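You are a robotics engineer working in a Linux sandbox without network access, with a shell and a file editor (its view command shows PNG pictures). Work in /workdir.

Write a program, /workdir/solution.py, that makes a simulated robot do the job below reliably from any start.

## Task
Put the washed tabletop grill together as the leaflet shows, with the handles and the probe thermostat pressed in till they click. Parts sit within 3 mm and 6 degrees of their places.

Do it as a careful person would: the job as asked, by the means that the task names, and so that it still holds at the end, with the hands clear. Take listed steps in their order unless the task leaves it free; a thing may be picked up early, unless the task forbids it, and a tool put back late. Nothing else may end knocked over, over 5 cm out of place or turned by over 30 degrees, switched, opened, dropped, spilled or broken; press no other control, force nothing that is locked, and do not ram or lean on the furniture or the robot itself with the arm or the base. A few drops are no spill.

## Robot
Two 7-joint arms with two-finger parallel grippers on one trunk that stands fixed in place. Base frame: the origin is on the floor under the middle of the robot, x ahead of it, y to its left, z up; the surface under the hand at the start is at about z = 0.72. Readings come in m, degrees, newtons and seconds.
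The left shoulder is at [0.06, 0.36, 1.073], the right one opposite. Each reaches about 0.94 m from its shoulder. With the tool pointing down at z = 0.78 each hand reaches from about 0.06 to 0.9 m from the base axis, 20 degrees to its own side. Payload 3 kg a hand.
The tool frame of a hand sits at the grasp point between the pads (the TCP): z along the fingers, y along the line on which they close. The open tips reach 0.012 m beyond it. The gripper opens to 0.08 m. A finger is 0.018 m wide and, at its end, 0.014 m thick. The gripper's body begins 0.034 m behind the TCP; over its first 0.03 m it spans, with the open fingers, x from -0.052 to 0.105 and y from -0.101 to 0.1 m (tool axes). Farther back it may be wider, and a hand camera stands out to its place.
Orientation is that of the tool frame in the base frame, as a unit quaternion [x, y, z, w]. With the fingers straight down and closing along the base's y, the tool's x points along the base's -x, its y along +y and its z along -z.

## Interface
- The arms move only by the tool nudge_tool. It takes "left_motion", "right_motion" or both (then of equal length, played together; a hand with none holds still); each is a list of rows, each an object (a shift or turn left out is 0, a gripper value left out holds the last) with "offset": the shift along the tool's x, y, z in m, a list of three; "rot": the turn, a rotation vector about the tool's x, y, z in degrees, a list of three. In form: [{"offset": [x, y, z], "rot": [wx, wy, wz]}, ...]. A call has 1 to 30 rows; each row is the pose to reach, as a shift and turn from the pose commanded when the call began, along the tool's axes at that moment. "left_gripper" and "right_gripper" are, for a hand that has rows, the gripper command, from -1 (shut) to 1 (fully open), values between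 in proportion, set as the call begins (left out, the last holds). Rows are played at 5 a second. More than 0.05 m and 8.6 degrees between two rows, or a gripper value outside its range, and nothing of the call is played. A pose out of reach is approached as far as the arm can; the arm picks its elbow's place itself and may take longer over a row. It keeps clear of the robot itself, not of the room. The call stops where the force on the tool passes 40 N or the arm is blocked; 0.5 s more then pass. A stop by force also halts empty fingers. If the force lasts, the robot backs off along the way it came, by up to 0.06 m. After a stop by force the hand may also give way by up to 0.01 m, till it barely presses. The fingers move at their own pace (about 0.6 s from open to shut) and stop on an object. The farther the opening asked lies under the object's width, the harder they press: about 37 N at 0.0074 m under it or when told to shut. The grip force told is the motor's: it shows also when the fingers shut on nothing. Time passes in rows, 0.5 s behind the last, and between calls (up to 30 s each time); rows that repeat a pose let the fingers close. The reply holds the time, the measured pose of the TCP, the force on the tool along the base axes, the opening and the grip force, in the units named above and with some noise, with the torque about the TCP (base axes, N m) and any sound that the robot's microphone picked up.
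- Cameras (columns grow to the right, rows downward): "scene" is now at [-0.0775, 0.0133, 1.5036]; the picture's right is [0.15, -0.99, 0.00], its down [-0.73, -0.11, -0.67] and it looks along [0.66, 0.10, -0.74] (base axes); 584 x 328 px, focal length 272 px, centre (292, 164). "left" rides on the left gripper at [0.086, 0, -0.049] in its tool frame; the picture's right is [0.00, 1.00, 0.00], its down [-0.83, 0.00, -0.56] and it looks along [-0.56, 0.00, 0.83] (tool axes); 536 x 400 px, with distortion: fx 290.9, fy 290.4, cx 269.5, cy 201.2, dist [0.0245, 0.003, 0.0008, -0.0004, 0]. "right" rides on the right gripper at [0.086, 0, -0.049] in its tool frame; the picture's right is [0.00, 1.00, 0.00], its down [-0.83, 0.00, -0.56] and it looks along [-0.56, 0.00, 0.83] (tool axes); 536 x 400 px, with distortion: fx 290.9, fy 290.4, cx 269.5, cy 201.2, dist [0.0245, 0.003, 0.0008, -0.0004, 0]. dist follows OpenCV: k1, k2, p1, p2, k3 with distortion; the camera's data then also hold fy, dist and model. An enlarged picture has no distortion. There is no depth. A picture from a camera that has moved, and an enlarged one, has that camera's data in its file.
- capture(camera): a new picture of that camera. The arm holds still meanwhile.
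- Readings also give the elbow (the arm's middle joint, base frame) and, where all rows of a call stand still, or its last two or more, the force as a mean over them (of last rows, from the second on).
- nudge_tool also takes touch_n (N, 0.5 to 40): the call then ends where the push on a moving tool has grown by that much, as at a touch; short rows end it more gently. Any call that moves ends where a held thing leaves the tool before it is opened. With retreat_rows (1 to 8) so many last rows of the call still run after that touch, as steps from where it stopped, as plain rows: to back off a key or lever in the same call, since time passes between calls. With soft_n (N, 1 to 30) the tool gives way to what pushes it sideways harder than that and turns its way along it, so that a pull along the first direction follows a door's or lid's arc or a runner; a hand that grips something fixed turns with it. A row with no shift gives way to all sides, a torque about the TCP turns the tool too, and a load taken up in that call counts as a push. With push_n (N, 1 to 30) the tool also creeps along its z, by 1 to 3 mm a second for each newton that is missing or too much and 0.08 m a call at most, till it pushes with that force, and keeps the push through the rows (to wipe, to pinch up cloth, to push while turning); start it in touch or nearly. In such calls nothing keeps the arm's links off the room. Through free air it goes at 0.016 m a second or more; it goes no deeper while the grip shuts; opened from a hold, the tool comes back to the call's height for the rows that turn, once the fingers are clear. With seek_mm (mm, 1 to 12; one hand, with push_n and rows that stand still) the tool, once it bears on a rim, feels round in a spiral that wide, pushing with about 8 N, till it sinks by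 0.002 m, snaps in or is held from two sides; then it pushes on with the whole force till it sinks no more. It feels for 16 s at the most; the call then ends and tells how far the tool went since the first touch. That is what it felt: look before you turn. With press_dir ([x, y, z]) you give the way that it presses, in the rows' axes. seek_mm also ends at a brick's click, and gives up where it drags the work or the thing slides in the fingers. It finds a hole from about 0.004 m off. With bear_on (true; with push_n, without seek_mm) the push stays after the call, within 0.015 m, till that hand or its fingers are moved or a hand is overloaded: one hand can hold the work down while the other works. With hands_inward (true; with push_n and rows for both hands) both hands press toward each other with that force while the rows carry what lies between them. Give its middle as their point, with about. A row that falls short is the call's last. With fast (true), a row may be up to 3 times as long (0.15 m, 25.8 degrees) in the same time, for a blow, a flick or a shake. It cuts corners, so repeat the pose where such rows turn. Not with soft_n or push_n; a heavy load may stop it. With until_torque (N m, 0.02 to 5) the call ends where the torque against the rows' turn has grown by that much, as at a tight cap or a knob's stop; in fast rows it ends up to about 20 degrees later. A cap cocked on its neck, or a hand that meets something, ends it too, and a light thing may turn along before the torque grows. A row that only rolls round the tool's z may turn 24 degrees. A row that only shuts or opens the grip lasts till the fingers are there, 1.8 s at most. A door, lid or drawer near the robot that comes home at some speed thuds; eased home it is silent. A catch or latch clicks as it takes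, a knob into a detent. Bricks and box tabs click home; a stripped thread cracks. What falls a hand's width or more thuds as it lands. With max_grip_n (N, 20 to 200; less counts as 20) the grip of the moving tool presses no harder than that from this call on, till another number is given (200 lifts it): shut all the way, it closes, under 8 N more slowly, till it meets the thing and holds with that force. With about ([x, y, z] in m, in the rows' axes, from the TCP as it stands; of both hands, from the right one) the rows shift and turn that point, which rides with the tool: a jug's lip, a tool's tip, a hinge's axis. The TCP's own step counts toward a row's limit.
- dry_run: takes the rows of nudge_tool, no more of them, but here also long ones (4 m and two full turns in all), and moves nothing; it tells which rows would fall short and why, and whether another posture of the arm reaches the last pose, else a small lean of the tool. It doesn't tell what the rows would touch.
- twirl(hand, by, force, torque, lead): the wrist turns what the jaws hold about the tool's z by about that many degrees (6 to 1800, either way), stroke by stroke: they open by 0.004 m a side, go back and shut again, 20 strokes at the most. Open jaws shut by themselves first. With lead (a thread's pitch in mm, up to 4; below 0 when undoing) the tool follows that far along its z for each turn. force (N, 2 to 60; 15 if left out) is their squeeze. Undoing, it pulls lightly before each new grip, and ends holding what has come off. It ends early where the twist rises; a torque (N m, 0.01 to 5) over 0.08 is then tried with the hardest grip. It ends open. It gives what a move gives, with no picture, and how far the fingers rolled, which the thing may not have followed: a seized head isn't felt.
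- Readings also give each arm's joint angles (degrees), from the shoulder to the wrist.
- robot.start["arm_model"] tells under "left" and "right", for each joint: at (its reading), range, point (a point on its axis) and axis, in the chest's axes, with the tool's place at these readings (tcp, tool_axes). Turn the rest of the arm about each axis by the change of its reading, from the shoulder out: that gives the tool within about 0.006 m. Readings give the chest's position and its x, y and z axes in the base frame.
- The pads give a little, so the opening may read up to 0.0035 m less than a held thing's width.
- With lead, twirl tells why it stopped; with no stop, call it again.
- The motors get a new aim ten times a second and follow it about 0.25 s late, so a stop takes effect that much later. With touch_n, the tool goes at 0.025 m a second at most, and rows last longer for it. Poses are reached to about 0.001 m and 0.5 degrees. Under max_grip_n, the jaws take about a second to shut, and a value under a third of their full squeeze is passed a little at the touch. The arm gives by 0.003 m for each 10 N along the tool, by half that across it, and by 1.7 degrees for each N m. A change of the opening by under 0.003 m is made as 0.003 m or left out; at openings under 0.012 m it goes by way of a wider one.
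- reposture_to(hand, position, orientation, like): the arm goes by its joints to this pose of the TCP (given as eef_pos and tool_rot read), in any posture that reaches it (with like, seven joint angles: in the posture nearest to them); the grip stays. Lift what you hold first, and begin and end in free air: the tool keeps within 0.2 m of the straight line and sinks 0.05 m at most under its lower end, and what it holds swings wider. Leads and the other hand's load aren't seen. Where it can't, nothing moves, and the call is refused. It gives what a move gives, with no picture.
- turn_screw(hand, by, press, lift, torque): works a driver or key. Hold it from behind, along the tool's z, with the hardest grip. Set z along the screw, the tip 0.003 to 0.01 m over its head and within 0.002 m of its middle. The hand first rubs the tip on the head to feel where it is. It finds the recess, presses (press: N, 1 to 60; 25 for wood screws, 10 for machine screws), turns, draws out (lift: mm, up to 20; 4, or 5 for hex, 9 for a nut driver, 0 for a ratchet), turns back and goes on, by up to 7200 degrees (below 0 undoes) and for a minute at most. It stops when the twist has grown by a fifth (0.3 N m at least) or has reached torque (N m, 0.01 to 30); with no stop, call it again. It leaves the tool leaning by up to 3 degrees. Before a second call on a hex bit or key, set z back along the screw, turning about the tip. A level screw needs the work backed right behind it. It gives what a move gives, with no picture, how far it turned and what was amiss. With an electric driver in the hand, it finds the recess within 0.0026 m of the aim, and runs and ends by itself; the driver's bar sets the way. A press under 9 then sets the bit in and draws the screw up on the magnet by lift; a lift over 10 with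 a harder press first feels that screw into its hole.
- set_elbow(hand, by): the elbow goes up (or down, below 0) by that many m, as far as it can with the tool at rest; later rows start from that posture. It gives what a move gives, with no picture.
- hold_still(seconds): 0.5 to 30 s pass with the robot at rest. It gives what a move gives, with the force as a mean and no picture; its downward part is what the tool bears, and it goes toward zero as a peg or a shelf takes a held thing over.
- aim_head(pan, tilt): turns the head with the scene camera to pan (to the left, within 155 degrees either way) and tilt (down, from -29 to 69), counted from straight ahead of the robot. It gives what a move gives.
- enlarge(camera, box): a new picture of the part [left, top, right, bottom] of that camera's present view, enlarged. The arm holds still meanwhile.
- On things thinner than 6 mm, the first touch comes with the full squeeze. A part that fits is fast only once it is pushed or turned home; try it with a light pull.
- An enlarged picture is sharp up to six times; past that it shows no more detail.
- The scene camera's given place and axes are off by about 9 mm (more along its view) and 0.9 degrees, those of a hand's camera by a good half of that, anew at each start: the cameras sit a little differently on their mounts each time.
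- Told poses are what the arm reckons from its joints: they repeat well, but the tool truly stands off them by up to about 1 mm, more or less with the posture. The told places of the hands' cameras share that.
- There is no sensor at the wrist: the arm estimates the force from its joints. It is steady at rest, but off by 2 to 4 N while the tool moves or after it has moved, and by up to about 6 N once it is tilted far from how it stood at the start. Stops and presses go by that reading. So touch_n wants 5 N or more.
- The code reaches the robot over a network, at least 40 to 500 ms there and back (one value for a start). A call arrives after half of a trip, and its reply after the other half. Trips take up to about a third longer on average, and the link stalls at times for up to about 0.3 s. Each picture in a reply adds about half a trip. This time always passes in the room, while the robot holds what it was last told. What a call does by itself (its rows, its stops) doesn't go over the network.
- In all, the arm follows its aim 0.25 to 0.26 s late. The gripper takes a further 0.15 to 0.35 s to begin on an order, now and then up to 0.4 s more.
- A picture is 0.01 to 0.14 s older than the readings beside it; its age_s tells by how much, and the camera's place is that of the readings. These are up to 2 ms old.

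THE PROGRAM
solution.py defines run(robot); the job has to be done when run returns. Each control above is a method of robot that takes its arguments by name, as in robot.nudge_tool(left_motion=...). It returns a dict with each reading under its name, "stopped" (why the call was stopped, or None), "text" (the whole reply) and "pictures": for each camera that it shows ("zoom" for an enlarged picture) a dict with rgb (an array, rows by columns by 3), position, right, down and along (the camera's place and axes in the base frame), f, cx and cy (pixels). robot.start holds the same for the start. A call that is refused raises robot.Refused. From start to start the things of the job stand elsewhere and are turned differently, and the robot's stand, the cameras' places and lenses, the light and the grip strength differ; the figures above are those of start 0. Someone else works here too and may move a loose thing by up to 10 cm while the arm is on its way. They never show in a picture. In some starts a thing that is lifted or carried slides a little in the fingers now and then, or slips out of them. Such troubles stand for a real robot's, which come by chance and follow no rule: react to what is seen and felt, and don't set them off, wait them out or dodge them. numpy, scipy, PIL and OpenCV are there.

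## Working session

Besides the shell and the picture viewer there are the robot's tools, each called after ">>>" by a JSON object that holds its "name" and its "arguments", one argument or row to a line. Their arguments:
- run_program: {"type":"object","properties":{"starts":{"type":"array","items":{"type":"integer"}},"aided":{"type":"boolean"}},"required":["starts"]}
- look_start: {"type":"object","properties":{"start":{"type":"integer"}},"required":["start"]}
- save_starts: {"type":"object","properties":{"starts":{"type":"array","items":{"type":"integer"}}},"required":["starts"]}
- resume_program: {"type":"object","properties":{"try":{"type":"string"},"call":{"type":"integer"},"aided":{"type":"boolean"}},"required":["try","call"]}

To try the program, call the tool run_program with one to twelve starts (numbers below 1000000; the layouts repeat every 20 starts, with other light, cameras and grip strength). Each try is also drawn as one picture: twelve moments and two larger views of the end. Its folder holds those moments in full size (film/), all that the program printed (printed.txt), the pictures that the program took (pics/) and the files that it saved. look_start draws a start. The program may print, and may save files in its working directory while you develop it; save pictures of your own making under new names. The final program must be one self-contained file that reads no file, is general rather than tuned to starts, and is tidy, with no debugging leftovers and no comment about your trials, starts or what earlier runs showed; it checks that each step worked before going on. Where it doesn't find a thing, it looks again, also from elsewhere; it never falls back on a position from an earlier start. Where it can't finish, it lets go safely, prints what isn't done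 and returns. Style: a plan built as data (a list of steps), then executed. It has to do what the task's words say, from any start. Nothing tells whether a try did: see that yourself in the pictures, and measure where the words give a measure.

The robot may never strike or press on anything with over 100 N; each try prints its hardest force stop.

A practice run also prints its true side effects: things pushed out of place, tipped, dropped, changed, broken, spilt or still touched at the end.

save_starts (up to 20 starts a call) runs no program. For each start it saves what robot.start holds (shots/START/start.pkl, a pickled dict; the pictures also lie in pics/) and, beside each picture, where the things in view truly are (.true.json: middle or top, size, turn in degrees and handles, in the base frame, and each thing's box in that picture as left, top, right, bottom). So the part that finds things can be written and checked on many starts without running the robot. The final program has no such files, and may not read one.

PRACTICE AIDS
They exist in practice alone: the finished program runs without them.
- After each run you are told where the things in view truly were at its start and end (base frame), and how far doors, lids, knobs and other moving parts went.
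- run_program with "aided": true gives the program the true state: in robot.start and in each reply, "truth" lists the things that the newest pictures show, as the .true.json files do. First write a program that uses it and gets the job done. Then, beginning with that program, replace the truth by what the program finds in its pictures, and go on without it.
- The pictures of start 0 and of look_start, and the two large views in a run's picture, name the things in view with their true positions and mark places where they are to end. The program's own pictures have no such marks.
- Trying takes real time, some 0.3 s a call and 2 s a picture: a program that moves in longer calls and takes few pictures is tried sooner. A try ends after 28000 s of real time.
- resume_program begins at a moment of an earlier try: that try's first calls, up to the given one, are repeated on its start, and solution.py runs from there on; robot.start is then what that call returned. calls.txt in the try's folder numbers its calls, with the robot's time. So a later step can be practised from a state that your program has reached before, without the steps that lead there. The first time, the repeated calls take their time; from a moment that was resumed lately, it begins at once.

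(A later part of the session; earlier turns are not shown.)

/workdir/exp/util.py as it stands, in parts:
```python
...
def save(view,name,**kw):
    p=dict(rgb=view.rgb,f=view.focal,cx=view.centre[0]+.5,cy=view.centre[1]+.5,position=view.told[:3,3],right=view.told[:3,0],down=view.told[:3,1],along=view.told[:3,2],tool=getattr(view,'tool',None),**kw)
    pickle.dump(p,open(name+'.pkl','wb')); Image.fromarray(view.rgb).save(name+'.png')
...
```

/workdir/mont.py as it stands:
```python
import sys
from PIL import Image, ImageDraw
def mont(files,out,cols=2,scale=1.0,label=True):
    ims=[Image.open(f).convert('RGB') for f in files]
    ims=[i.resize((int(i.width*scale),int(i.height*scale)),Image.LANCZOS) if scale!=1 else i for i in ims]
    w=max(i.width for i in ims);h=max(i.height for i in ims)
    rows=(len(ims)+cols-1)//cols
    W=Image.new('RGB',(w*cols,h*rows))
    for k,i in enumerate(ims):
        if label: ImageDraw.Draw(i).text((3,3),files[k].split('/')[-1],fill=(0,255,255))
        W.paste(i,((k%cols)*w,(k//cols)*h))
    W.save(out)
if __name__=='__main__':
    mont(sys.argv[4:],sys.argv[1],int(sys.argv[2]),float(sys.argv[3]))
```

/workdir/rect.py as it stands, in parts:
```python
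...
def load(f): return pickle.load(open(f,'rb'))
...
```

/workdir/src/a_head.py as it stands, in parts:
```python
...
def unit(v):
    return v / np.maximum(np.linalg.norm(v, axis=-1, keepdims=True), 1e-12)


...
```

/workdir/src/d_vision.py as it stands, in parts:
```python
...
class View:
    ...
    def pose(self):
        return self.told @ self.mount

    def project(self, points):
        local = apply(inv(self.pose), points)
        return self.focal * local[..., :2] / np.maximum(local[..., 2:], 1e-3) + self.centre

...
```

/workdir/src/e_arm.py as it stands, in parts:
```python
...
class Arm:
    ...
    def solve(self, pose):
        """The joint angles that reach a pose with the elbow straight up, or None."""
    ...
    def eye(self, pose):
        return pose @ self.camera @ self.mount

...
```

```bash
cd /workdir; cat mk py dev.py exp/util.py exp/e4.py exp/cal.py exp/m_p.py
```

```text
#!/bin/bash
cd /workdir; cat src/[a-y]_*.py exp/util.py "$@" > solution.py
#!/bin/bash
cd /workdir; PYTHONPATH=/workdir:$PYTHONPATH exec python3 "$@"
import glob,pickle,sys
import numpy as np, cv2
from PIL import Image, ImageDraw
for _f in sorted(glob.glob('/workdir/src/[a-y]_*.py')): exec(compile(open(_f).read(),_f,'exec'))
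from rect import load,rect,stack
np.set_printoptions(precision=2,suppress=True,linewidth=160)
def draw(view,items,scale=2,gain=1,crop=None,label=None,dots=True):
    im=view.rgb if gain==1 else (255*(view.rgb/255.)**(1/gain)).astype('u1')
    im=cv2.resize(im,None,fx=scale,fy=scale,interpolation=cv2.INTER_CUBIC)
    for shape,pose in items:
        e=Edges(view,shape,pose,3,[(s,p) for s,p in items if s is not shape])
        if not e.count: continue
        o,c=e.nearest(1.2)
        for p,oo,cc in zip(e.pixels,o,c):
            q=(p+.5)*scale-.5
            cv2.circle(im,(int(q[0]*16),int(q[1]*16)),14,(0,255,0) if cc>.3 and abs(oo)<1 else (255,0,255),-1,cv2.LINE_AA,4)
    im=Image.fromarray(im)
    if crop: im=im.crop([c*scale for c in crop])
    if label: ImageDraw.Draw(im).text((3,3),label,fill=(0,255,255))
    return im
def bundle(build,par,free,pose,views,pose_doubt,mounts=(),widths=(6,4,3,2,2,1.5,1.5,1,1,1),vs=(.0004,.0008),others=(),focal=False,verbose=True):
    """geometry + pose + mounts + per-view nuisance"""
    par=dict(par); start=pose.copy(); told0=[v.told.copy() for v in views]; p0=dict(par)
    nm=len(mounts); nf=len(free); n=6+nf+7*nm+6*len(views)
    for w in widths:
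        sh=build(**par); pert=[build(**{**par,k:par[k]+1e-3}) for k in free]
        A=np.zeros((n,n)); b=np.zeros(n); stats=[]
        def prior(i,val,sig):
            idx=np.arange(i,i+len(val)); A[idx,idx]+=1/np.array(sig)**2; b[idx]-=np.array(val)/np.array(sig)**2
        prior(0,as_step(inv(start)@pose),pose_doubt)
        if nf: prior(6,[par[k]-p0[k] for k in free],[4.]*nf)
        for m in range(nm): prior(6+nf+7*m,np.r_[as_step(mounts[m]),0],[.006]*3+[.015]*3+[.01 if focal else 1e-7])
        for i,v in enumerate(views):
            o=6+nf+7*nm+6*i; prior(o,as_step(inv(told0[i])@v.told),[vs[0]]*3+[vs[1]]*3)
            e=Edges(v,sh,pose,2*w+.5,others)
            if not e.count: continue
            off,wt=e.weigh(w); J=np.zeros((e.count,n)); J[:,:6]=e.by_pose; J[:,o:o+6]=e.by_camera
            eye=apply(inv(pose),v.pose[:3,3]); P=sh.outline(eye)[0]
            for k,s2 in enumerate(pert):
                P2=s2.outline(eye)[0]
                if len(P2)==len(P): J[:,6+k]=np.sum((P2-P)[e.index]*e.by_pose[:,:3],1)/1e-3
            for m in range(nm):
                if v.mount is mounts[m]:
                    J[:,6+nf+7*m:12+nf+7*m]=e.by_camera; J[:,12+nf+7*m]=np.sum((e.pixels-v.centre)*e.normals,1)
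            A+=J.T@(J*wt[:,None])/.25; b+=J.T@(wt*off)/.25
            stats.append((e.count,np.mean(wt>.3),np.sqrt(np.sum(wt*off**2)/max(wt.sum(),1e-9))))
        d=np.linalg.solve(A,b); pose=pose@as_pose(d[:6])
        for k,name in enumerate(free): par[name]+=d[6+k]
        for m in range(nm):
            mounts[m][:]=mounts[m]@as_pose(d[6+nf+7*m:12+nf+7*m])
            for v in views:
                if v.mount is mounts[m]: v.focal*=1+d[12+nf+7*m]
        for i,v in enumerate(views): v.told=v.told@as_pose(d[6+nf+7*nm+6*i:][:6])
    sd=np.sqrt(np.diag(np.linalg.inv(A)))
    if verbose:
        print('pose',pose[:3,3]*1000,np.degrees(as_step(pose)[3:]))
        print(', '.join('%s=%.2f%s'%(k,par[k],'' if sd[6+i]<.15 else '(%.1f)'%sd[6+i]) for i,k in enumerate(free)))
        for m in mounts: print('mount',as_step(m)[:3]*1000,np.degrees(as_step(m)[3:]))
        print('views',' '.join('%d/%.2f/%.2f'%s for s in stats))
        if verbose>1:
            for v,t in zip(views,told0): print('  nuis',(v.told[:3,3]-t[:3,3])*1000,np.degrees(as_step(v.told@inv(t))[3:]))
    return par,pose
import pickle
from PIL import Image
def save(view,name,**kw):
    p=dict(rgb=view.rgb,f=view.focal,cx=view.centre[0]+.5,cy=view.centre[1]+.5,position=view.told[:3,3],right=view.told[:3,0],down=view.told[:3,1],along=view.told[:3,2],tool=getattr(view,'tool',None),**kw)
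    pickle.dump(p,open(name+'.pkl','wb')); Image.fromarray(view.rgb).save(name+'.png')
np.set_printoptions(precision=2,suppress=True,linewidth=160)
def travel(a,g,h=.92,**kw):
    st=a.go(*a.route(g,h),**kw)
    e=(a.pose[:3,3]-g[:3,3])*1000
    print(a.name,'t',a.reply['time'],'err',e,'%.2f'%apart(a.pose,g)[1],'q',a.angles,'F',a.force,st or '')
    q=a.angles; a.raise_elbow()
    if (q!=a.angles).any(): print('   elbow ->',a.angles,'err',(a.pose[:3,3]-g[:3,3])*1000,a.reply['time'])
def ball(c,r): return np.array(c)+r*np.array([[1,0,0],[-1,0,0],[0,1,0],[0,-1,0],[0,0,.3],[0,0,-.3]])
def view(a,name,tgt,az,el,d,r,roll=0,h=.88):
    g=a.viewpoint(tgt,az,el,d,roll); s=a.strain(g)
    if s>4: print('skip',name,az,el,s); return
    travel(a,g,h); save(a.picture(ball(tgt,r) if r else None,most=5),f'{name}_{a.name[0]}_{az}_{el}')
def grasp(p,yaw,tilt=0): return mm(*p)@turn(z=yaw)@DOWN@turn(y=tilt)
def scene(robot,a,name,c,r):
    p=robot.last_scene; v=View(p); px=v.project(np.array(c)); w=max(r*v.focal/np.linalg.norm(v.pose[:3,3]-c),28)
    q=robot.enlarge(camera='scene',box=[int(px[0]-w*1.78),int(px[1]-w),int(px[0]+w*1.78),int(px[1]+w)])['pictures']['zoom']
    v=View(q); v.tool=a.pose; save(v,name)
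class W:
    def __init__(s,r): s.r=r
    def __getattr__(s,k): return getattr(s.r,k)
def run(robot):
    robot=W(robot)
    L,R=Arm(robot,'left'),Arm(robot,'right')
    robot.aim_head(pan=0,tilt=15); robot.last_scene=robot.capture(camera='scene')['pictures']['scene']
    travel(R,shift(.42,-.45,1.02)@DOWN)
    S=shift(.62,.08,1.28)@turn(y=-18)
    for yaw in(0,-90):
        travel(L,S@turn(z=yaw)@DOWN,1.1); scene(robot,L,f'grip_{yaw}',apply(L.pose,[0,0,-.05]),.11)
        if yaw==0: L.go(L.pose,gap=18,rest=4)
        scene(robot,L,f'tip_{yaw}',apply(L.pose,[0,0,-.015]),.04)
    def show(a,name,P,G,w,r,yaws,park=True):
        g=P@G
        travel(a,mm(z=60)@g,.92,gap=w+14); a.settle(mm(z=60)@g); a.go(g,speed=.4); a.settle(g); f0=a.force
        a.go(g,gap=0,rest=5); print(name,'gap',a.opening,a.reply[a.name+'_gripper_force'],a.force-f0,a.reply['text'][-200:] if 'sound' in a.reply['text'] else '')
        t0=a.reply[a.name+'_wrist_torque']
        a.go(mm(z=40)@g,speed=.25,rest=3); print(' lifted',a.opening,a.force-f0,np.array(a.reply[a.name+'_wrist_torque'])-t0,np.degrees(as_step(inv(g)@a.pose)[3:]))
        save(a.picture(),f'held_{name}')
        S=shift(.60,.08*a.side,1.28)@turn(y=-18)
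        for yaw in yaws:
            travel(a,S@turn(z=yaw)@DOWN,1.1); scene(robot,a,f'{name}_{yaw}',apply(a.pose@inv(G),[0,0,.012]),r)
        travel(a,mm(z=30)@g,.95); a.settle(mm(z=30)@g); save(a.picture(),f'held2_{name}')
        print(a.go(mm(z=.3)@g,speed=.3,touch_n=8)); a.go(a.pose,gap=w+14,rest=4); a.go(mm(z=80)@g,speed=.5)
    show(L,'plate',shift(.435,.406,.726)@turn(z=4),grasp((79,0,27.5),-90),4,.085,(-90,0))
    travel(L,shift(.42,.48,1.02)@DOWN)
    show(R,'handle',shift(.555,-.292,.728)@turn(z=90),grasp((0,0,44),0),16,.04,(90,0))
    show(R,'thermo',shift(.419,-.17,.726),grasp((-30,0,28),0),40,.04,(90,180,0))
    show(R,'cup',shift(.406,-.282,.726)@turn(z=-40),grasp((-42,0,22),0),22,.04,(90,0,180))
    show(R,'elem',shift(.68,-.376,.723)@turn(z=182)@mm(y=-74)@turn(x=-2),grasp((0,0,22),-90),44,.06,(90,180))
from dev import *
import time
def cal(run,h,pos,pat='hous_%s_*.pkl'):
    M=np.eye(4); names=sorted(glob.glob(f'runs/{run}/'+pat%h)); views=[View(load(f),M) for f in names]; f0=views[0].focal
    H=housing_shape(); pose=shift(*pos,.72); S=[]; t=time.time()
    for v in views:
        c=search(v,H,pose,(60,63),.03,np.arange(-3,3.1,1),keep=3,grid=1.5)
        fs=[fit(H,p,[v],spread(4,4,6,.8,.8,.8)) for p in c]; print([round(f.score,2) for f in fs])
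        S.append(max(fs,key=lambda f:f.score).pose)
    told=[v.told for v in views]
    pose,k,ok=calibrate(H,pose,spread(20,20,10,.3,.3,5),views,S)
    print('pose',pose[:3,3]*1000,np.degrees(as_step(pose)[3:]),'mount',as_step(M)[:3]*1000,np.degrees(as_step(M)[3:]),k,ok,time.time()-t)
    print([ (v.told[:3,3]-t[:3,3])*1000 for v,t in zip(views,told)])
    pickle.dump((M,k),open(f'runs/{run}/cal_{h}.p','wb'))
def V(run,name,h=None):
    h=h or name.split('_')[1]; M,k=pickle.load(open(f'runs/{run}/cal_{h}.p','rb'))
    p=load(f'runs/{run}/{name}.pkl'); v=View(p,M); v.focal*=k; v.name=name; v.p=p; return v
def VS(run,pat,h=None): return [V(run,f.split('/')[-1][:-4],h) for f in sorted(glob.glob(f'runs/{run}/{pat}.pkl'))]
def rv(v,pose,xr,yr,res,plane='xy',**kw):
    ax={'x':0,'y':1,'z':2}
    p=dict(rgb=v.rgb,f=v.focal,cx=v.centre[0]+.5,cy=v.centre[1]+.5,position=v.pose[:3,3],right=v.pose[:3,0],down=v.pose[:3,1],along=v.pose[:3,2])
    return rect(p,pose[:3,3],pose[:3,ax[plane[0]]],pose[:3,ax[plane[1]]],xr,yr,res,**kw)
if __name__=='__main__':
    cal('006_start5','l',(.515,.065)); cal('006_start5','r',(.515,.065)); cal('005_start0','l',(.615,.265),'hous%.0s_*.pkl')
from exp.cal import *
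from types import SimpleNamespace as NS
R='006_start5'
def chute(**k):
    p=NS(**k); s=Shape(1.5)
    s.box((-p.a,p.a),(-p.b,p.b),(p.z,26)); s.rectangle((-p.ia,p.ia),(-p.ib,p.ib),26)
    s.block((-p.ba,p.ba),(-p.bb,p.bb),(0,p.z))
    s.rectangle((-p.ba,p.ba),(-p.bb,p.bb),p.z0)
    for i in(1,-1):
        for j in(1,-1): s.line((i*p.ba,j*p.bb,p.z0),(i*p.ta,j*p.tb,p.z))
    return s
def cup(**k):
    p=NS(**k); s=Shape(2)
    s.block((-27,p.x1-1.8),(-p.w+1.8,p.w-1.8),(p.z0+.6,p.h-.5))
    for sg in(1,-1):
        s.line((p.x0+7,sg*(p.w-.5),p.h-.5),(p.x1-7,sg*(p.w-.5),p.h-.5),radius=.5,faces=(sg*Y,Z),glare=-1)
        s.line((p.x0+7,sg*(p.wb-2),p.z0+2),(p.x1-7,sg*(p.wb-2),p.z0+2),radius=2,faces=(sg*Y,-Z),glare=-1)
        s.line((p.x1-p.r,sg*(p.w-p.r),3),(p.x1-p.r,sg*(p.w-p.r),p.h-1),radius=p.r,faces=(sg*Y,X),glare=-1)
    s.line((p.x1-.5,-p.w+7,p.h-.5),(p.x1-.5,p.w-7,p.h-.5),radius=.5,faces=(X,Z),glare=-1)
    s.line((p.xb-2,-p.w+7,p.z0+2),(p.xb-2,p.w-7,p.z0+2),radius=2,faces=(X,-Z),glare=-1)
    s.box((p.f0,p.f1),(-44,44),(0,26),rounding=1,glare=-1)
    s.box((-51.5,p.f0+2),(-p.kw,p.kw),(p.k0,p.k1),rounding=3,glare=-1)
    return s
def thermo(**k):
    p=NS(**k); s=Shape(2)
    s.box((p.x0,0),(-p.w,p.w),(0,p.h),rounding=p.r,glare=-1)
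    s.rod((0,0,p.pz),(p.pl-2,0,p.pz),p.pd)
    s.rod((p.dx,0,p.h),(p.dx,0,p.dh-1),p.dd); s.circle((p.dx,0,p.dh-.5),p.dd-.5,inside=1)
    s.rectangle((p.m0,p.m1),(-p.mw,p.mw),p.dh,inside=-1)
    s.line((p.pl,-.6,p.pz),(p.pl,.6,p.pz))
    return s
def handle(**k):
    p=NS(**k); s=Shape(2)
    s.box((-p.l,p.l),(-p.w,p.w),(p.z,46),rounding=p.r,glare=-1)
    for i in(1,-1): s.rod((i*p.lx,0,p.z0),(i*p.lx,0,p.z),p.d,glare=-1); s.circle((i*p.lx,0,p.z0),p.d,inside=-1)
    return s
def elem(**k):
    p=NS(**k); s=Shape(2)
    s.box((-p.a,p.a),(p.b0,p.b1),(p.z0,22))
    for i in(1,-1):
        s.circle((i*p.hx,0,22),p.hd,inside=-1)
        s.rod((i*p.tx,47,p.tz),(i*p.tx,137,p.tz),p.td,glare=-1)
        s.rod((i*p.nx,12,p.tz),(i*p.nx,22,p.tz),p.td,glare=-1)
        s.rod((i*17,p.d0,p.tz),(i*27,p.d1,p.tz),p.td,glare=-1)
    s.rod((-20,p.ey,p.tz),(20,p.ey,p.tz),p.td,glare=-1)
    s.box((-p.fa,p.fa),(p.f0,p.f1),(0,p.fz))
    return s
def refl(**k):
    p=NS(**k); s=Shape(3)
    for i in(1,-1):
        s.block(sorted((i*p.a,i*(p.a-p.t))),(-p.b,p.b),(0,p.h)); s.block((-p.a,p.a),sorted((i*p.b,i*(p.b-p.t))),(0,p.h))
        s.circle((12*i,-74,p.fl),p.cd)
        for j in(1,-1): s.circle((55*i,95*j,p.fl),p.hd)
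    s.block((-p.a,p.a),(-p.b,p.b),(0,p.fl))
    s.rectangle((-p.a,p.a),(-p.b,p.b),p.h); s.rectangle((-p.a+p.t,p.a-p.t),(-p.b+p.t,p.b-p.t),p.h);s.rectangle((-p.a,p.a),(-p.b,p.b),0)
    s.box((-p.ta,p.ta),(-p.tb,p.tb),(p.fl,p.th))
    return s
def plate(**k):
    p=NS(**k); s=Shape(3)
    s.block((p.x0+1.5,p.x1),(-p.b,p.b),(p.z0,p.fl))
    for i in(1,-1):
        s.box((p.x0,p.x0+p.t),sorted((i*p.n,i*p.b)),(p.z1,26))
        s.box((p.x0+p.t,p.x1-p.t),sorted((i*p.b,i*(p.b-p.t))),(p.z0,26))
    s.box((p.x1-p.t,p.x1),(-p.b,p.b),(p.z0,26))
    s.loop([(p.a0,0,p.az),(p.a1,p.aw,p.az),(p.a1,-p.aw,p.az)],inside=1)
    return s
def warm(**k):
    p=NS(**k); s=Shape(3)
    s.block((-p.a,p.a),(-p.b,p.b),(p.z0,p.z1))
    for i in(1,-1):
        s.box(sorted((i*p.a,i*(p.a-p.t))),(-p.b,p.b),(p.z0,20))
        s.box((-p.fa,p.fa),sorted((i*p.fb,i*(p.fb-p.t))),(0,p.z1))
    return s
def guard(**k):
    p=NS(**k); s=Shape(2); t=p.t
    s.prism([(-70,-t,0),(70,-t,0),(70,-t,p.h),(p.k,-t,p.h),(-70,-t,p.l)],(0,2*t,0))
    for y in(t,-t):
        s.line((70,y,16),(70,y,p.h)); s.line((p.t2,y,p.h),(p.t1,y,p.h)); s.line((p.t0,y,p.h),(p.k,y,p.h)); s.line((p.k,y,p.h),(-70,y,p.l)); s.line((-70,y,p.l),(-70,y,16))
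    s.box((p.t2,p.t3),(-t,t),(p.h,70)); s.box((p.t0,p.t1),(-t,t),(p.h,70))
    return s
def ins(**k):
    p=NS(**k); s=Shape(1.5); s.rod((0,0,0),(0,0,26),p.d); s.circle((0,0,26),p.d,inside=1); s.circle((0,0,26),p.b,inside=-1); s.circle((0,0,p.z0),p.d); return s
J={'chute':(chute,dict(a=9,b=20,z=24,ia=5.3,ib=16.3,ba=5,bb=12,z0=0,ta=7,tb=15),shift(.513,-.323,.726)@turn(z=175),VS(R,'chute*')),
'chute0':(chute,dict(a=9,b=20,z=24,ia=5.3,ib=16.3,ba=5,bb=12,z0=0,ta=7,tb=15),shift(.6,-.128,.726),None),
'cup':(cup,dict(x0=-27,x1=50,xb=49,w=36.5,wb=35.5,z0=.5,h=22,r=6,f0=-31,f1=-27.5,kw=10.5,k0=5,k1=22),shift(.406,-.282,.726)@turn(z=-40),VS(R,'cup*')),
'thermo':(thermo,dict(x0=-58,w=19.3,h=29,r=3,pz=15,pl=35,pd=5,dx=-34,dh=35,dd=31,m0=-34,m1=-21,mw=1.7),shift(.418,-.17,.726),VS(R,'thermo*')),
'handle':(handle,dict(l=43,w=8,z=34,r=3,lx=34,z0=12,d=13),shift(.555,-.292,.728)@turn(z=90),VS(R,'handle*')),
'elem':(elem,dict(a=22,b0=-12,b1=12,z0=0,hx=12,hd=7.4,tx=32.3,tz=15,td=6,nx=12,d0=29,d1=39,ey=149.5,fa=11,f0=143,f1=155,fz=12),shift(.68,-.376,.723)@turn(z=182)@mm(y=-74),VS(R,'elem*')),
'refl':(refl,dict(a=70,b=110,t=2,h=8,fl=1.5,cd=9.4,hd=11,ta=2,tb=20,th=19),shift(.649,.468,.726)@turn(z=4),VS(R,'refl*')),
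'plate':(plate,dict(x0=-81,x1=81,b=120,z0=10,z1=12,fl=14,t=4,n=12,a0=-72,a1=-52,aw=11,az=14),shift(.435,.406,.726)@turn(z=4),VS(R,'plate*')),
'warm':(warm,dict(a=23,b=139,z0=9,z1=10.5,t=1.5,fa=23,fb=139),shift(.47,-.439,.723)@turn(z=108),VS(R,'warm*')),
'guard':(guard,dict(t=1,h=62,k=-16,l=30,t0=0,t1=12,t2=63,t3=70),shift(.648,.066,.724)@turn(z=-89),VS(R,'rack*')),
}
import os
G=float(os.environ.get('G',1))
if __name__=='__main__':
  ims=[]
  for n in sys.argv[1:]:
    b,par,pose,views=J[n]; print('==',n)
    for v in views: v.smooth=cv2.GaussianBlur((255*(v.rgb/255.)**G).astype('f4'),(0,0),.7)
    f=fit(b(**par),pose,views,spread(1.5,1.5,1.5,3 if n in('elem','warm','guard') else .3,3 if n in('elem','warm') else .3,1)); print(f.score)
    par,pose=bundle(b,par,list(par),f.pose,views,spread(1,1,1,.3,.3,.3),widths=(6,5,4,3,3,2,2,1.5,1.5,1,1,1),vs=(.0003,.0005))
    ims+=[draw(v,[(b(**par),pose)],scale=1,gain=1.6,label=v.name) for v in views[-3:]]
  stack(ims,3).save('tmp/m.png')
```

```bash
cd /workdir; ls runs/007_start5 runs/007_start5/* | head -80; cat runs/007_start5/printed.txt | head -40; cat runs/007_start5/calls.txt | cut -c1-250; ls runs/006_start5/*.png | xargs -n1 basename | tr '\n' ' '; ls runs/005_start0/*.png | xargs -n1 basename | tr '\n' ' '
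```

```text
runs/007_start5/calls.txt
runs/007_start5/film.png
runs/007_start5/grip_-90.pkl
runs/007_start5/grip_-90.png
runs/007_start5/grip_0.pkl
runs/007_start5/grip_0.png
runs/007_start5/held_plate.pkl
runs/007_start5/held_plate.png
runs/007_start5/printed.txt
runs/007_start5/solution.py
runs/007_start5/tip_-90.pkl
runs/007_start5/tip_-90.png
runs/007_start5/tip_0.pkl
runs/007_start5/tip_0.png

runs/007_start5:
calls.txt
film
film.png
grip_-90.pkl
grip_-90.png
grip_0.pkl
grip_0.png
held_plate.pkl
held_plate.png
pics
printed.txt
solution.py
tip_-90.pkl
tip_-90.png
tip_0.pkl
tip_0.png

runs/007_start5/film:
00_0s.png
01_2s.png
02_2s.png
03_10s.png
04_15s.png
05_21s.png
06_21s.png
07_27s.png
08_33s.png
09_38s.png
10_38s.png
11_39s.png

runs/007_start5/pics:
000_left.json
000_left.png
000_right.json
000_right.png
000_scene.json
000_scene.png
002_scene.json
002_scene.png
005_zoom.json
005_zoom.png
008_zoom.json
008_zoom.png
010_zoom.json
010_zoom.png
011_zoom.json
011_zoom.png
026_zoom.json
026_zoom.png
right t 4.1 err [0.3 0.  0.2] 0.20 q [ -5.1 -28.   -9.  154.5  -5.2  53.2 -10. ] F [-0.3 -1.1  2.4] 
left t 6.5 err [ 0.3 -0.5  0.3] 0.24 q [20.6  3.   8.7 88.9 -9.6 72.6 31.1] F [-0.5  1.9 -0.4] 
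left t 14.0 err [-0.3  0.1  0. ] 0.37 q [ 18.6   2.9  10.8  89.2  -9.8  72.4 -59.3] F [-0.4  0.6 -0.9] 
left t 19.3 err [-2.01  0.29 -0.1 ] 0.21 q [  1.9  15.4  -7.4 145.5   6.   19.4 -96.7] F [ 0.2  0.4 -0.5] 
plate gap 4.0 34.7 [-0.5 -0.2 -0.6] 
 lifted 6.6 [ 0.2  0.2 -7.5] [-0.33 -0.41 -0.16] [ 0.24  0.09 -0.21]
left t 38.2 err [ -86.2  332.3 -389.6] 18.56 q [  2.1   3.3  -8.5 145.7   0.6  31.2 -92.8] F [ 0.   0.3 -0.5] stopped in row 3 (left hand): the held thing left the tool; the commanded pose is now the measured one
Traceback (most recent call last):
  File "solution.py", line 728, in run
    show(L,'plate',shift(.435,.406,.726)@turn(z=4),grasp((79,0,27.5),-90),4,.085,(-90,0))
    ~~~~^^^^^^^^^^^^^^^^^^^^^^^^^^^^^^^^^^^^^^^^^^^^^^^^^^^^^^^^^^^^^^^^^^^^^^^^^^^^^^^^^
  File "solution.py", line 725, in show
    travel(a,S@turn(z=yaw)@DOWN,1.1); scene(robot,a,f'{name}_{yaw}',apply(a.pose@inv(G),[0,0,.012]),r)
                                      ~~~~~^^^^^^^^^^^^^^^^^^^^^^^^^^^^^^^^^^^^^^^^^^^^^^^^^^^^^^^^^^^
  File "solution.py", line 701, in scene
    q=robot.enlarge(camera='scene',box=[int(px[0]-w*1.78),int(px[1]-w),int(px[0]+w*1.78),int(px[1]+w)])['pictures']['zoom']
      ~~~~~~~~~~~~~^^^^^^^^^^^^^^^^^^^^^^^^^^^^^^^^^^^^^^^^^^^^^^^^^^^^^^^^^^^^^^^^^^^^^^^^^^^^^^^^^^^^
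Refused: 368 is not a number from 0 to 328
1 1.6 s aim_head
2 1.9 s capture
3 4.1 s nudge_tool
4 6.5 s nudge_tool
5 6.8 s enlarge
6 9.8 s nudge_tool
7 10.1 s enlarge
8 14.0 s nudge_tool
9 14.3 s enlarge
10 14.9 s enlarge
11 19.3 s nudge_tool
12 20.7 s nudge_tool
13 22.1 s nudge_tool
14 23.5 s nudge_tool
15 25.5 s nudge_tool
16 27.0 s nudge_tool
17 28.4 s nudge_tool
18 29.8 s nudge_tool
19 33.0 s nudge_tool
20 36.2 s nudge_tool
21 36.5 s enlarge
22 38.2 s nudge_tool
chute_r_0_8.png chute_r_180_45.png chute_r_90_50.png cup_r_0_8.png cup_r_180_45.png cup_r_90_50.png elem_r_-70_50.png elem_r_0_45.png elem_r_0_8.png elem_r_180_45.png elem_r_90_50.png film.png handle_r_0_8.png handle_r_180_45.png handle_r_90_50.png hous_l_-120_34.png hous_l_-180_25.png hous_l_-50_30.png hous_l_0_15.png hous_l_60_34.png hous_r_-50_30.png hous_r_0_15.png hous_r_10_48.png hous_r_120_34.png hous_r_180_25.png hous_r_60_34.png leaf_l_-60_34.png leaf_l_-90_34.png leaf_l_0_45.png plate_l_-180_45.png plate_l_-70_40.png plate_l_0_8.png rack_l_-60_30.png rack_l_0_15.png rack_l_0_45.png rack_l_50_30.png refl_l_-180_45.png refl_l_-70_40.png refl_l_0_40.png refl_l_0_8.png refl_l_90_45.png slot_r_0_30.png slot_r_90_15.png thermo_r_0_8.png thermo_r_180_45.png warm_r_0_8.png warm_r_180_45.png warm_r_90_50.png cup_0_0_0.png cup_0_60_0.png cup_170_34_0.png cup_90_34_0.png cup_90_65_0.png elem_0_0_0.png elem_0_60_0.png elem_170_34_0.png elem_90_34_0.png elem_90_65_0.png film.png guard_-30_50_0.png guard_-30_50_1.png guard_-30_50_2.png guard_-70_40_0.png guard_-70_40_1.png guard_-70_40_2.png guard_0_34_0.png guard_0_34_1.png guard_0_34_2.png guard_0_55_0.png guard_0_55_1.png guard_0_55_2.png handle_0_0_0.png handle_0_60_0.png handle_170_34_0.png handle_90_34_0.png handle_90_65_0.png hous_-130_34_0.png hous_-180_10_0.png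 hous_-180_34_0.png hous_-70_34_0.png hous_-90_20_0.png hous_0_0_0.png hous_0_20_0.png hous_0_34_0.png hous_0_60_0.png hous_70_34_0.png ins_0_0_0.png ins_0_60_0.png ins_170_34_0.png ins_90_34_0.png ins_90_65_0.png plate_-70_34_0.png plate_-70_70_0.png plate_0_0_0.png plate_0_40_0.png plate_30_70_0.png plate_80_34_0.png refl_-70_34_0.png refl_-70_70_0.png refl_0_0_0.png refl_0_40_0.png refl_0_65_0.png refl_80_34_0.png thermo_0_0_0.png thermo_0_60_0.png thermo_170_34_0.png thermo_90_34_0.png thermo_90_65_0.png warm_0_0_0.png warm_0_60_0.png warm_170_34_0.png warm_90_34_0.png warm_90_65_0.png 
```

View /workdir/start0/pics/000_scene.png

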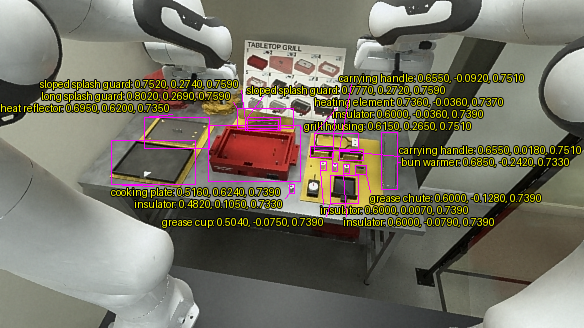

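```bash
cd /workdir; python3 mont.py tmp/m.png 2 1 runs/006_start5/plate_l_-180_45.png runs/006_start5/plate_l_-70_40.png runs/005_start0/plate_-70_70_0.png runs/007_start5/held_plate.png
```

```text
(no output)
```

View /workdir/tmp/m.png

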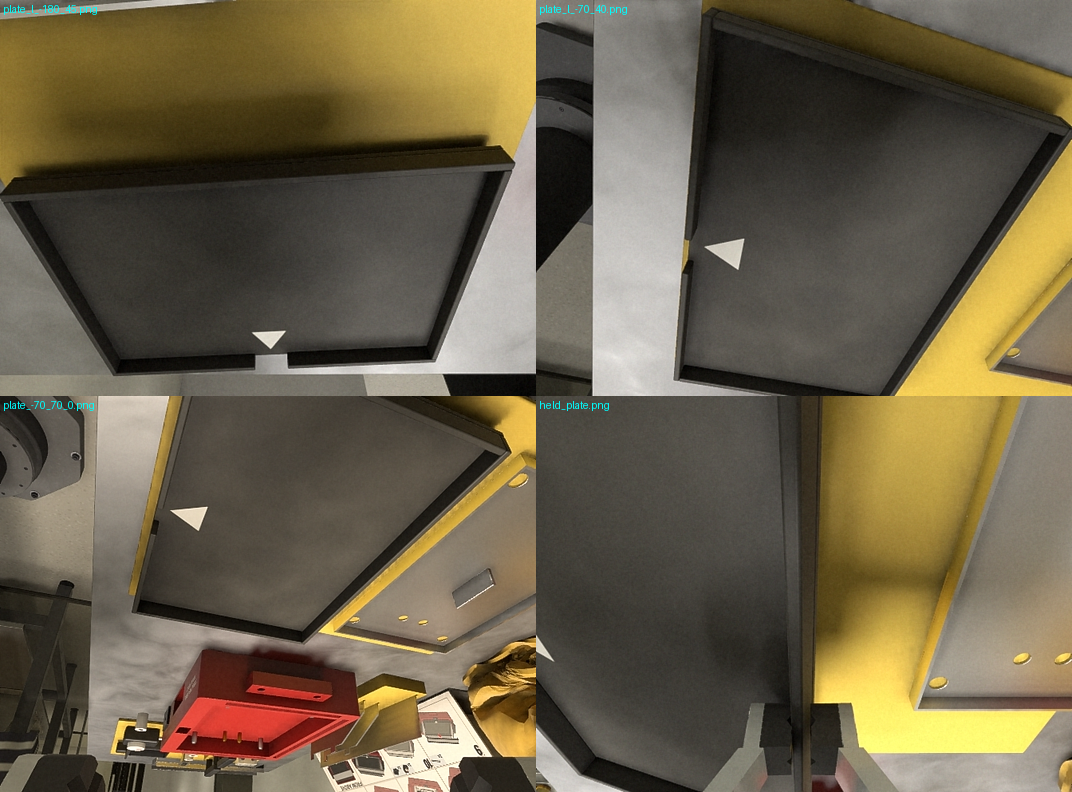

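```bash
cd /workdir; python3 mont.py tmp/m.png 2 1 runs/006_start5/leaf_l_*.png runs/006_start5/rack_l_-60_30.png; python3 - <<'E'
import json
for t in json.load(open('/workdir/shots/5/pics/000_scene.true.json')) if isinstance(json.load(open('/workdir/shots/5/pics/000_scene.true.json')),list) else json.load(open('/workdir/shots/5/pics/000_scene.true.json')).get('things'): print(t)
E
```

```text
{'name': 'grill housing', 'centre': [0.515, 0.065, 0.751], 'size': [0.328, 0.2, 0.062], 'yaw': -90.0, 'tilt': 0, 'foot_top_z': [0.72, 0.782], 'box': [238, 142, 316, 188]}
{'name': 'cooking plate', 'centre': [0.435, 0.406, 0.739], 'size': [0.24, 0.162, 0.026], 'yaw': -86.0, 'tilt': 0, 'foot_top_z': [0.726, 0.752], 'box': [160, 161, 228, 197]}
{'name': 'heat reflector', 'centre': [0.649, 0.468, 0.735], 'size': [0.22, 0.14, 0.019], 'yaw': -86.0, 'tilt': 0, 'foot_top_z': [0.726, 0.745], 'box': [170, 132, 223, 155]}
{'name': 'insulator', 'centre': [0.483, -0.137, 0.739], 'size': [0.018, 0.018, 0.026], 'yaw': 88.0, 'tilt': 0, 'foot_top_z': [0.726, 0.752]}
{'name': 'insulator', 'centre': [0.512, -0.194, 0.739], 'size': [0.018, 0.018, 0.026], 'yaw': -172.0, 'tilt': 0, 'foot_top_z': [0.726, 0.752]}
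{'name': 'insulator', 'centre': [0.5, -0.236, 0.739], 'size': [0.018, 0.018, 0.026], 'yaw': -90.0, 'tilt': 0, 'foot_top_z': [0.726, 0.752]}
{'name': 'insulator', 'centre': [0.5, -0.279, 0.739], 'size': [0.018, 0.018, 0.026], 'yaw': -90.0, 'tilt': 0, 'foot_top_z': [0.726, 0.752]}
{'name': 'heating element', 'centre': [0.68, -0.376, 0.734], 'size': [0.171, 0.078, 0.022], 'yaw': 92.0, 'tilt': 2, 'foot_top_z': [0.72, 0.749], 'box': [352, 137, 388, 149]}
{'name': 'grease chute', 'centre': [0.513, -0.323, 0.739], 'size': [0.04, 0.018, 0.026], 'yaw': 85.0, 'tilt': 0, 'foot_top_z': [0.726, 0.752], 'box': [362, 165, 371, 172]}
{'name': 'grease cup', 'centre': [0.406, -0.282, 0.739], 'size': [0.088, 0.103, 0.026], 'yaw': -130.0, 'tilt': 0, 'foot_top_z': [0.726, 0.752], 'box': [347, 177, 375, 202]}
{'name': 'bun warmer', 'centre': [0.47, -0.439, 0.733], 'size': [0.278, 0.046, 0.02], 'yaw': 18.0, 'tilt': 1, 'foot_top_z': [0.72, 0.746], 'box': [373, 153, 420, 210]}
{'name': 'long splash guard', 'centre': [0.698, 0.068, 0.759], 'size': [0.24, 0.002, 0.07], 'yaw': -89.0, 'tilt': 4, 'foot_top_z': [0.724, 0.794], 'box': [255, 129, 305, 137]}
{'name': 'sloped splash guard', 'centre': [0.673, 0.067, 0.759], 'size': [0.14, 0.002, 0.07], 'yaw': -89.0, 'tilt': 4, 'foot_top_z': [0.724, 0.794], 'box': [265, 133, 295, 141]}
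{'name': 'sloped splash guard', 'centre': [0.648, 0.066, 0.759], 'size': [0.14, 0.002, 0.07], 'yaw': -89.0, 'tilt': 4, 'foot_top_z': [0.724, 0.794], 'box': [265, 136, 295, 144]}
{'name': 'carrying handle', 'centre': [0.555, -0.182, 0.751], 'size': [0.016, 0.086, 0.046], 'yaw': 0.0, 'tilt': 0, 'foot_top_z': [0.728, 0.774], 'box': [324, 155, 344, 162]}
{'name': 'carrying handle', 'centre': [0.555, -0.292, 0.751], 'size': [0.016, 0.086, 0.046], 'yaw': 0.0, 'tilt': 0, 'foot_top_z': [0.728, 0.774], 'box': [348, 155, 369, 163]}
```

View /workdir/tmp/m.png

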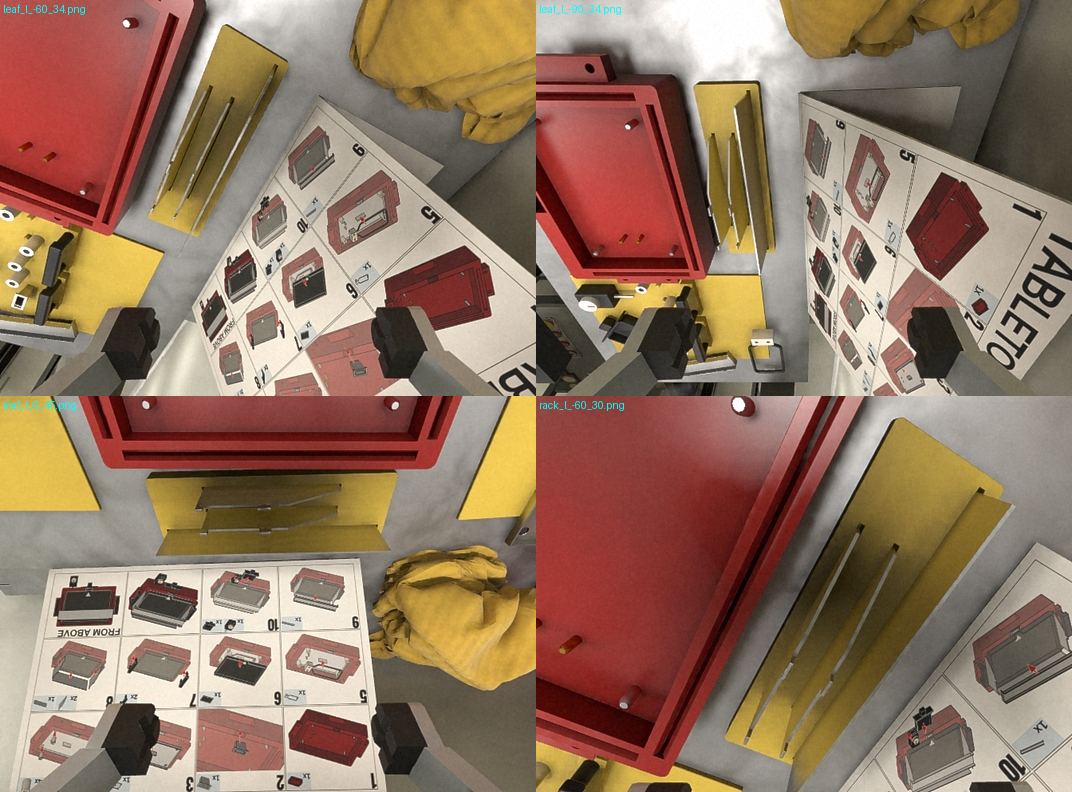

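```bash
cd /workdir; cat > exp/t.py <<'E'
from exp.cal import *
R='006_start5'
a,b,c=[V(R,'leaf_l_'+n) for n in('-60_34','-90_34','0_45')]
def ray(v,p): return v.pose[:3,3],unit(v.pose[:3,:3]@np.r_[(np.array(p)-v.centre)/v.focal,1])
def tri(*o):
    A=np.zeros((3,3));B=np.zeros(3)
    for v,p in o:
        e,d=ray(v,p);M=np.eye(3)-np.outer(d,d);A+=M;B+=M@e
    x=np.linalg.solve(A,B); print(x*1000,[np.round(v.project(x)-p,1) for v,p in o]); return x
tri((a,(320,95)),(b,(263,92)),(c,(361,162)))
tri((a,(192,318)),(b,(268,332)),(c,(49,172)))
ns=[np.cross(ray(v,p)[1],ray(v,q)[1]) for v,p,q in((a,(320,95),(535,285)),(b,(263,92),(535,195)),(c,(361,162),(384,395)))]
d=np.linalg.svd(unit(np.array(ns)))[2][-1]; print(d,np.degrees(np.arctan2(d[0],d[2])))
E
./py exp/t.py; python3 - <<'E'
from PIL import Image
ims=[Image.open(f'/workdir/shots/{n}/pics/000_scene.png').crop((130,20,460,230)) for n in (2,7,10,13,17,19)]
o=Image.new('RGB',(990,420))
for i,m in enumerate(ims): o.paste(m,(i%3*330,i//3*210))
o.save('/workdir/tmp/m.png')
E
```

```text
[755.56 186.36 726.45] [array([-0.8, -1. ]), array([-0.2, -0.8]), array([-1.1,  1.2])]
[ 763.59 -223.12  758.17] [array([-6. , -0.4]), array([ 0.1, -9.8]), array([-6.4, 12.6])]
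[-0.52 -0.01 -0.85] -148.38134268084028
```

View /workdir/tmp/m.png

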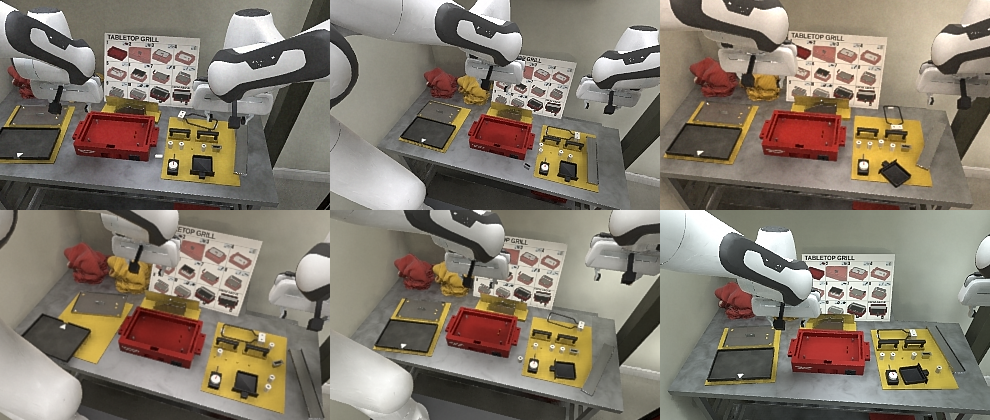

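```bash
cd /workdir
cat > exp/truth.py <<'E'
import json,glob,numpy as np
def truth(n):
    out=[]
    for c in('scene','left','right'):
        for t in json.load(open(f'/workdir/shots/{n}/pics/000_{c}.true.json')):
            if not any(o['name']==t['name'] and np.allclose(o['centre'],t['centre'],atol=2e-3) for o in out): out.append(t)
    return out
E
cat > exp/t.py <<'E'
from exp.truth import *
for n in range(20):
    T=truth(n); H=[t for t in T if t['name']=='grill housing'][0]['centre']
    s=''
    for t in T:
        if 'guard' in t['name']:
            l=t['size'][0]/2-.012; a=np.radians(t['yaw']); c=np.array(t['centre'][:2]); d=np.array([np.cos(a),np.sin(a)])
            r=min(np.linalg.norm(c+k*l*d-[.06,sd*.36]) for k in(1,-1) for sd in(1,-1))
            s+=' | %s %4.0f %4.0f y%4.0f t%d r%.3f'%(t['name'][0],(c[0]-H[0])*1e3,(c[1]-H[1])*1e3,t['yaw'],t['tilt'],r)
    print(n,H[:2],s)
E
./py exp/t.py
```

```text
Traceback (most recent call last):
  File "/workdir/exp/t.py", line 3, in <module>
    T=truth(n); H=[t for t in T if t['name']=='grill housing'][0]['centre']
  File "/workdir/exp/truth.py", line 6, in truth
    if not any(o['name']==t['name'] and np.allclose(o['centre'],t['centre'],atol=2e-3) for o in out): out.append(t)
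           ~~~^^^^^^^^^^^^^^^^^^^^^^^^^^^^^^^^^^^^^^^^^^^^^^^^^^^^^^^^^^^^^^^^^^^^^^^^^^^^^^^^^^^^^^
  File "/workdir/exp/truth.py", line 6, in <genexpr>
    if not any(o['name']==t['name'] and np.allclose(o['centre'],t['centre'],atol=2e-3) for o in out): out.append(t)
               ~^^^^^^^^
TypeError: string indices must be integers, not 'str'
```

```bash
cd /workdir; sed -i "s/for t in json.load(open(f'\(.*\)')):/for t in json.load(open(f'\1'))['things']:/" exp/truth.py; ./py exp/t.py
```

```text
0 [0.615, 0.265]  | l  187    4 y -96 t4 r0.753 | s  162    7 y -96 t4 r0.724 | s  137    9 y -96 t4 r0.699
1 [0.615, 0.165]  | l  177  -27 y -91 t4 r0.743 | s  152  -27 y -91 t4 r0.727 | s  127  -26 y -91 t4 r0.702
2 [0.665, 0.265]  | l  190  -25 y -96 t4 r0.806 | s  165  -22 y -96 t4 r0.778 | s  140  -20 y -96 t4 r0.753
3 [0.615, 0.115]  | l  192  -34 y -94 t4 r0.774 | s  167  -32 y -94 t4 r0.758 | s  142  -31 y -94 t4 r0.734
4 [0.565, 0.115]  | l  201  -38 y -91 t4 r0.729 | s  176  -37 y -91 t4 r0.718 | s  151  -37 y -91 t4 r0.694
5 [0.515, 0.065]  | l  183    3 y -89 t4 r0.662 | s  158    2 y -89 t4 r0.656 | s  133    1 y -89 t4 r0.633
6 [0.565, 0.215]  | l  200   14 y -91 t4 r0.707 | s  175   14 y -91 t4 r0.685 | s  150   15 y -91 t4 r0.660
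7 [0.565, 0.165]  | l  199   -4 y -93 t4 r0.715 | s  174   -2 y -93 t4 r0.696 | s  149   -1 y -93 t4 r0.671
8 [0.565, 0.265]  | l  190   40 y -84 t4 r0.686 | s  165   37 y -84 t4 r0.664 | s  140   35 y -84 t4 r0.639
9 [0.565, 0.215]  | l  193  -35 y -97 t4 r0.715 | s  168  -32 y -97 t4 r0.690 | s  143  -29 y -97 t4 r0.665
10 [0.665, 0.165]  | l  196  -46 y -90 t4 r0.812 | s  171  -46 y -90 t4 r0.797 | s  146  -46 y -90 t4 r0.773
11 [0.665, 0.115]  | l  196  -54 y -96 t4 r0.835 | s  171  -51 y -96 t4 r0.818 | s  146  -49 y -96 t4 r0.793
12 [0.615, 0.115]  | l  193   18 y -95 t4 r0.767 | s  168   21 y -95 t4 r0.747 | s  143   23 y -95 t4 r0.722
13 [0.515, 0.215]  | l  195   18 y -89 t4 r0.648 | s  170   17 y -89 t4 r0.628 | s  145   17 y -89 t4 r0.603
14 [0.665, 0.115]  | l  198    7 y -90 t4 r0.813 | s  173    7 y -90 t4 r0.799 | s  148    7 y -90 t4 r0.774
15 [0.665, 0.265]  | l  188   42 y -88 t4 r0.791 | s  163   41 y -88 t4 r0.766 | s  138   41 y -88 t4 r0.741
16 [0.665, 0.165]  | l  196   -7 y -88 t4 r0.803 | s  171   -7 y -88 t4 r0.787 | s  146   -8 y -88 t4 r0.763
17 [0.515, 0.215]  | l  199  -48 y -94 t4 r0.667 | s  174  -46 y -94 t4 r0.647 | s  149  -45 y -94 t4 r0.622
18 [0.565, 0.065]  | l  182  -43 y -93 t4 r0.730 | s  157  -41 y -93 t4 r0.721 | s  132  -40 y -93 t4 r0.697
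19 [0.665, 0.065]  | l  201   17 y -89 t4 r0.822 | s  176   17 y -89 t4 r0.810 | s  151   16 y -89 t4 r0.787
```

```bash
cd /workdir; python3 mont.py tmp/m.png 4 0.6 runs/006_start5/chute_r_{0_8,180_45,90_50}.png runs/005_start0/ins_0_60_0.png runs/006_start5/{thermo_r_180_45,handle_r_180_45,elem_r_90_50,elem_r_0_8}.png runs/005_start0/{thermo_90_65_0,thermo_0_60_0,handle_0_60_0,elem_0_60_0}.png
```

```text
(no output)
```

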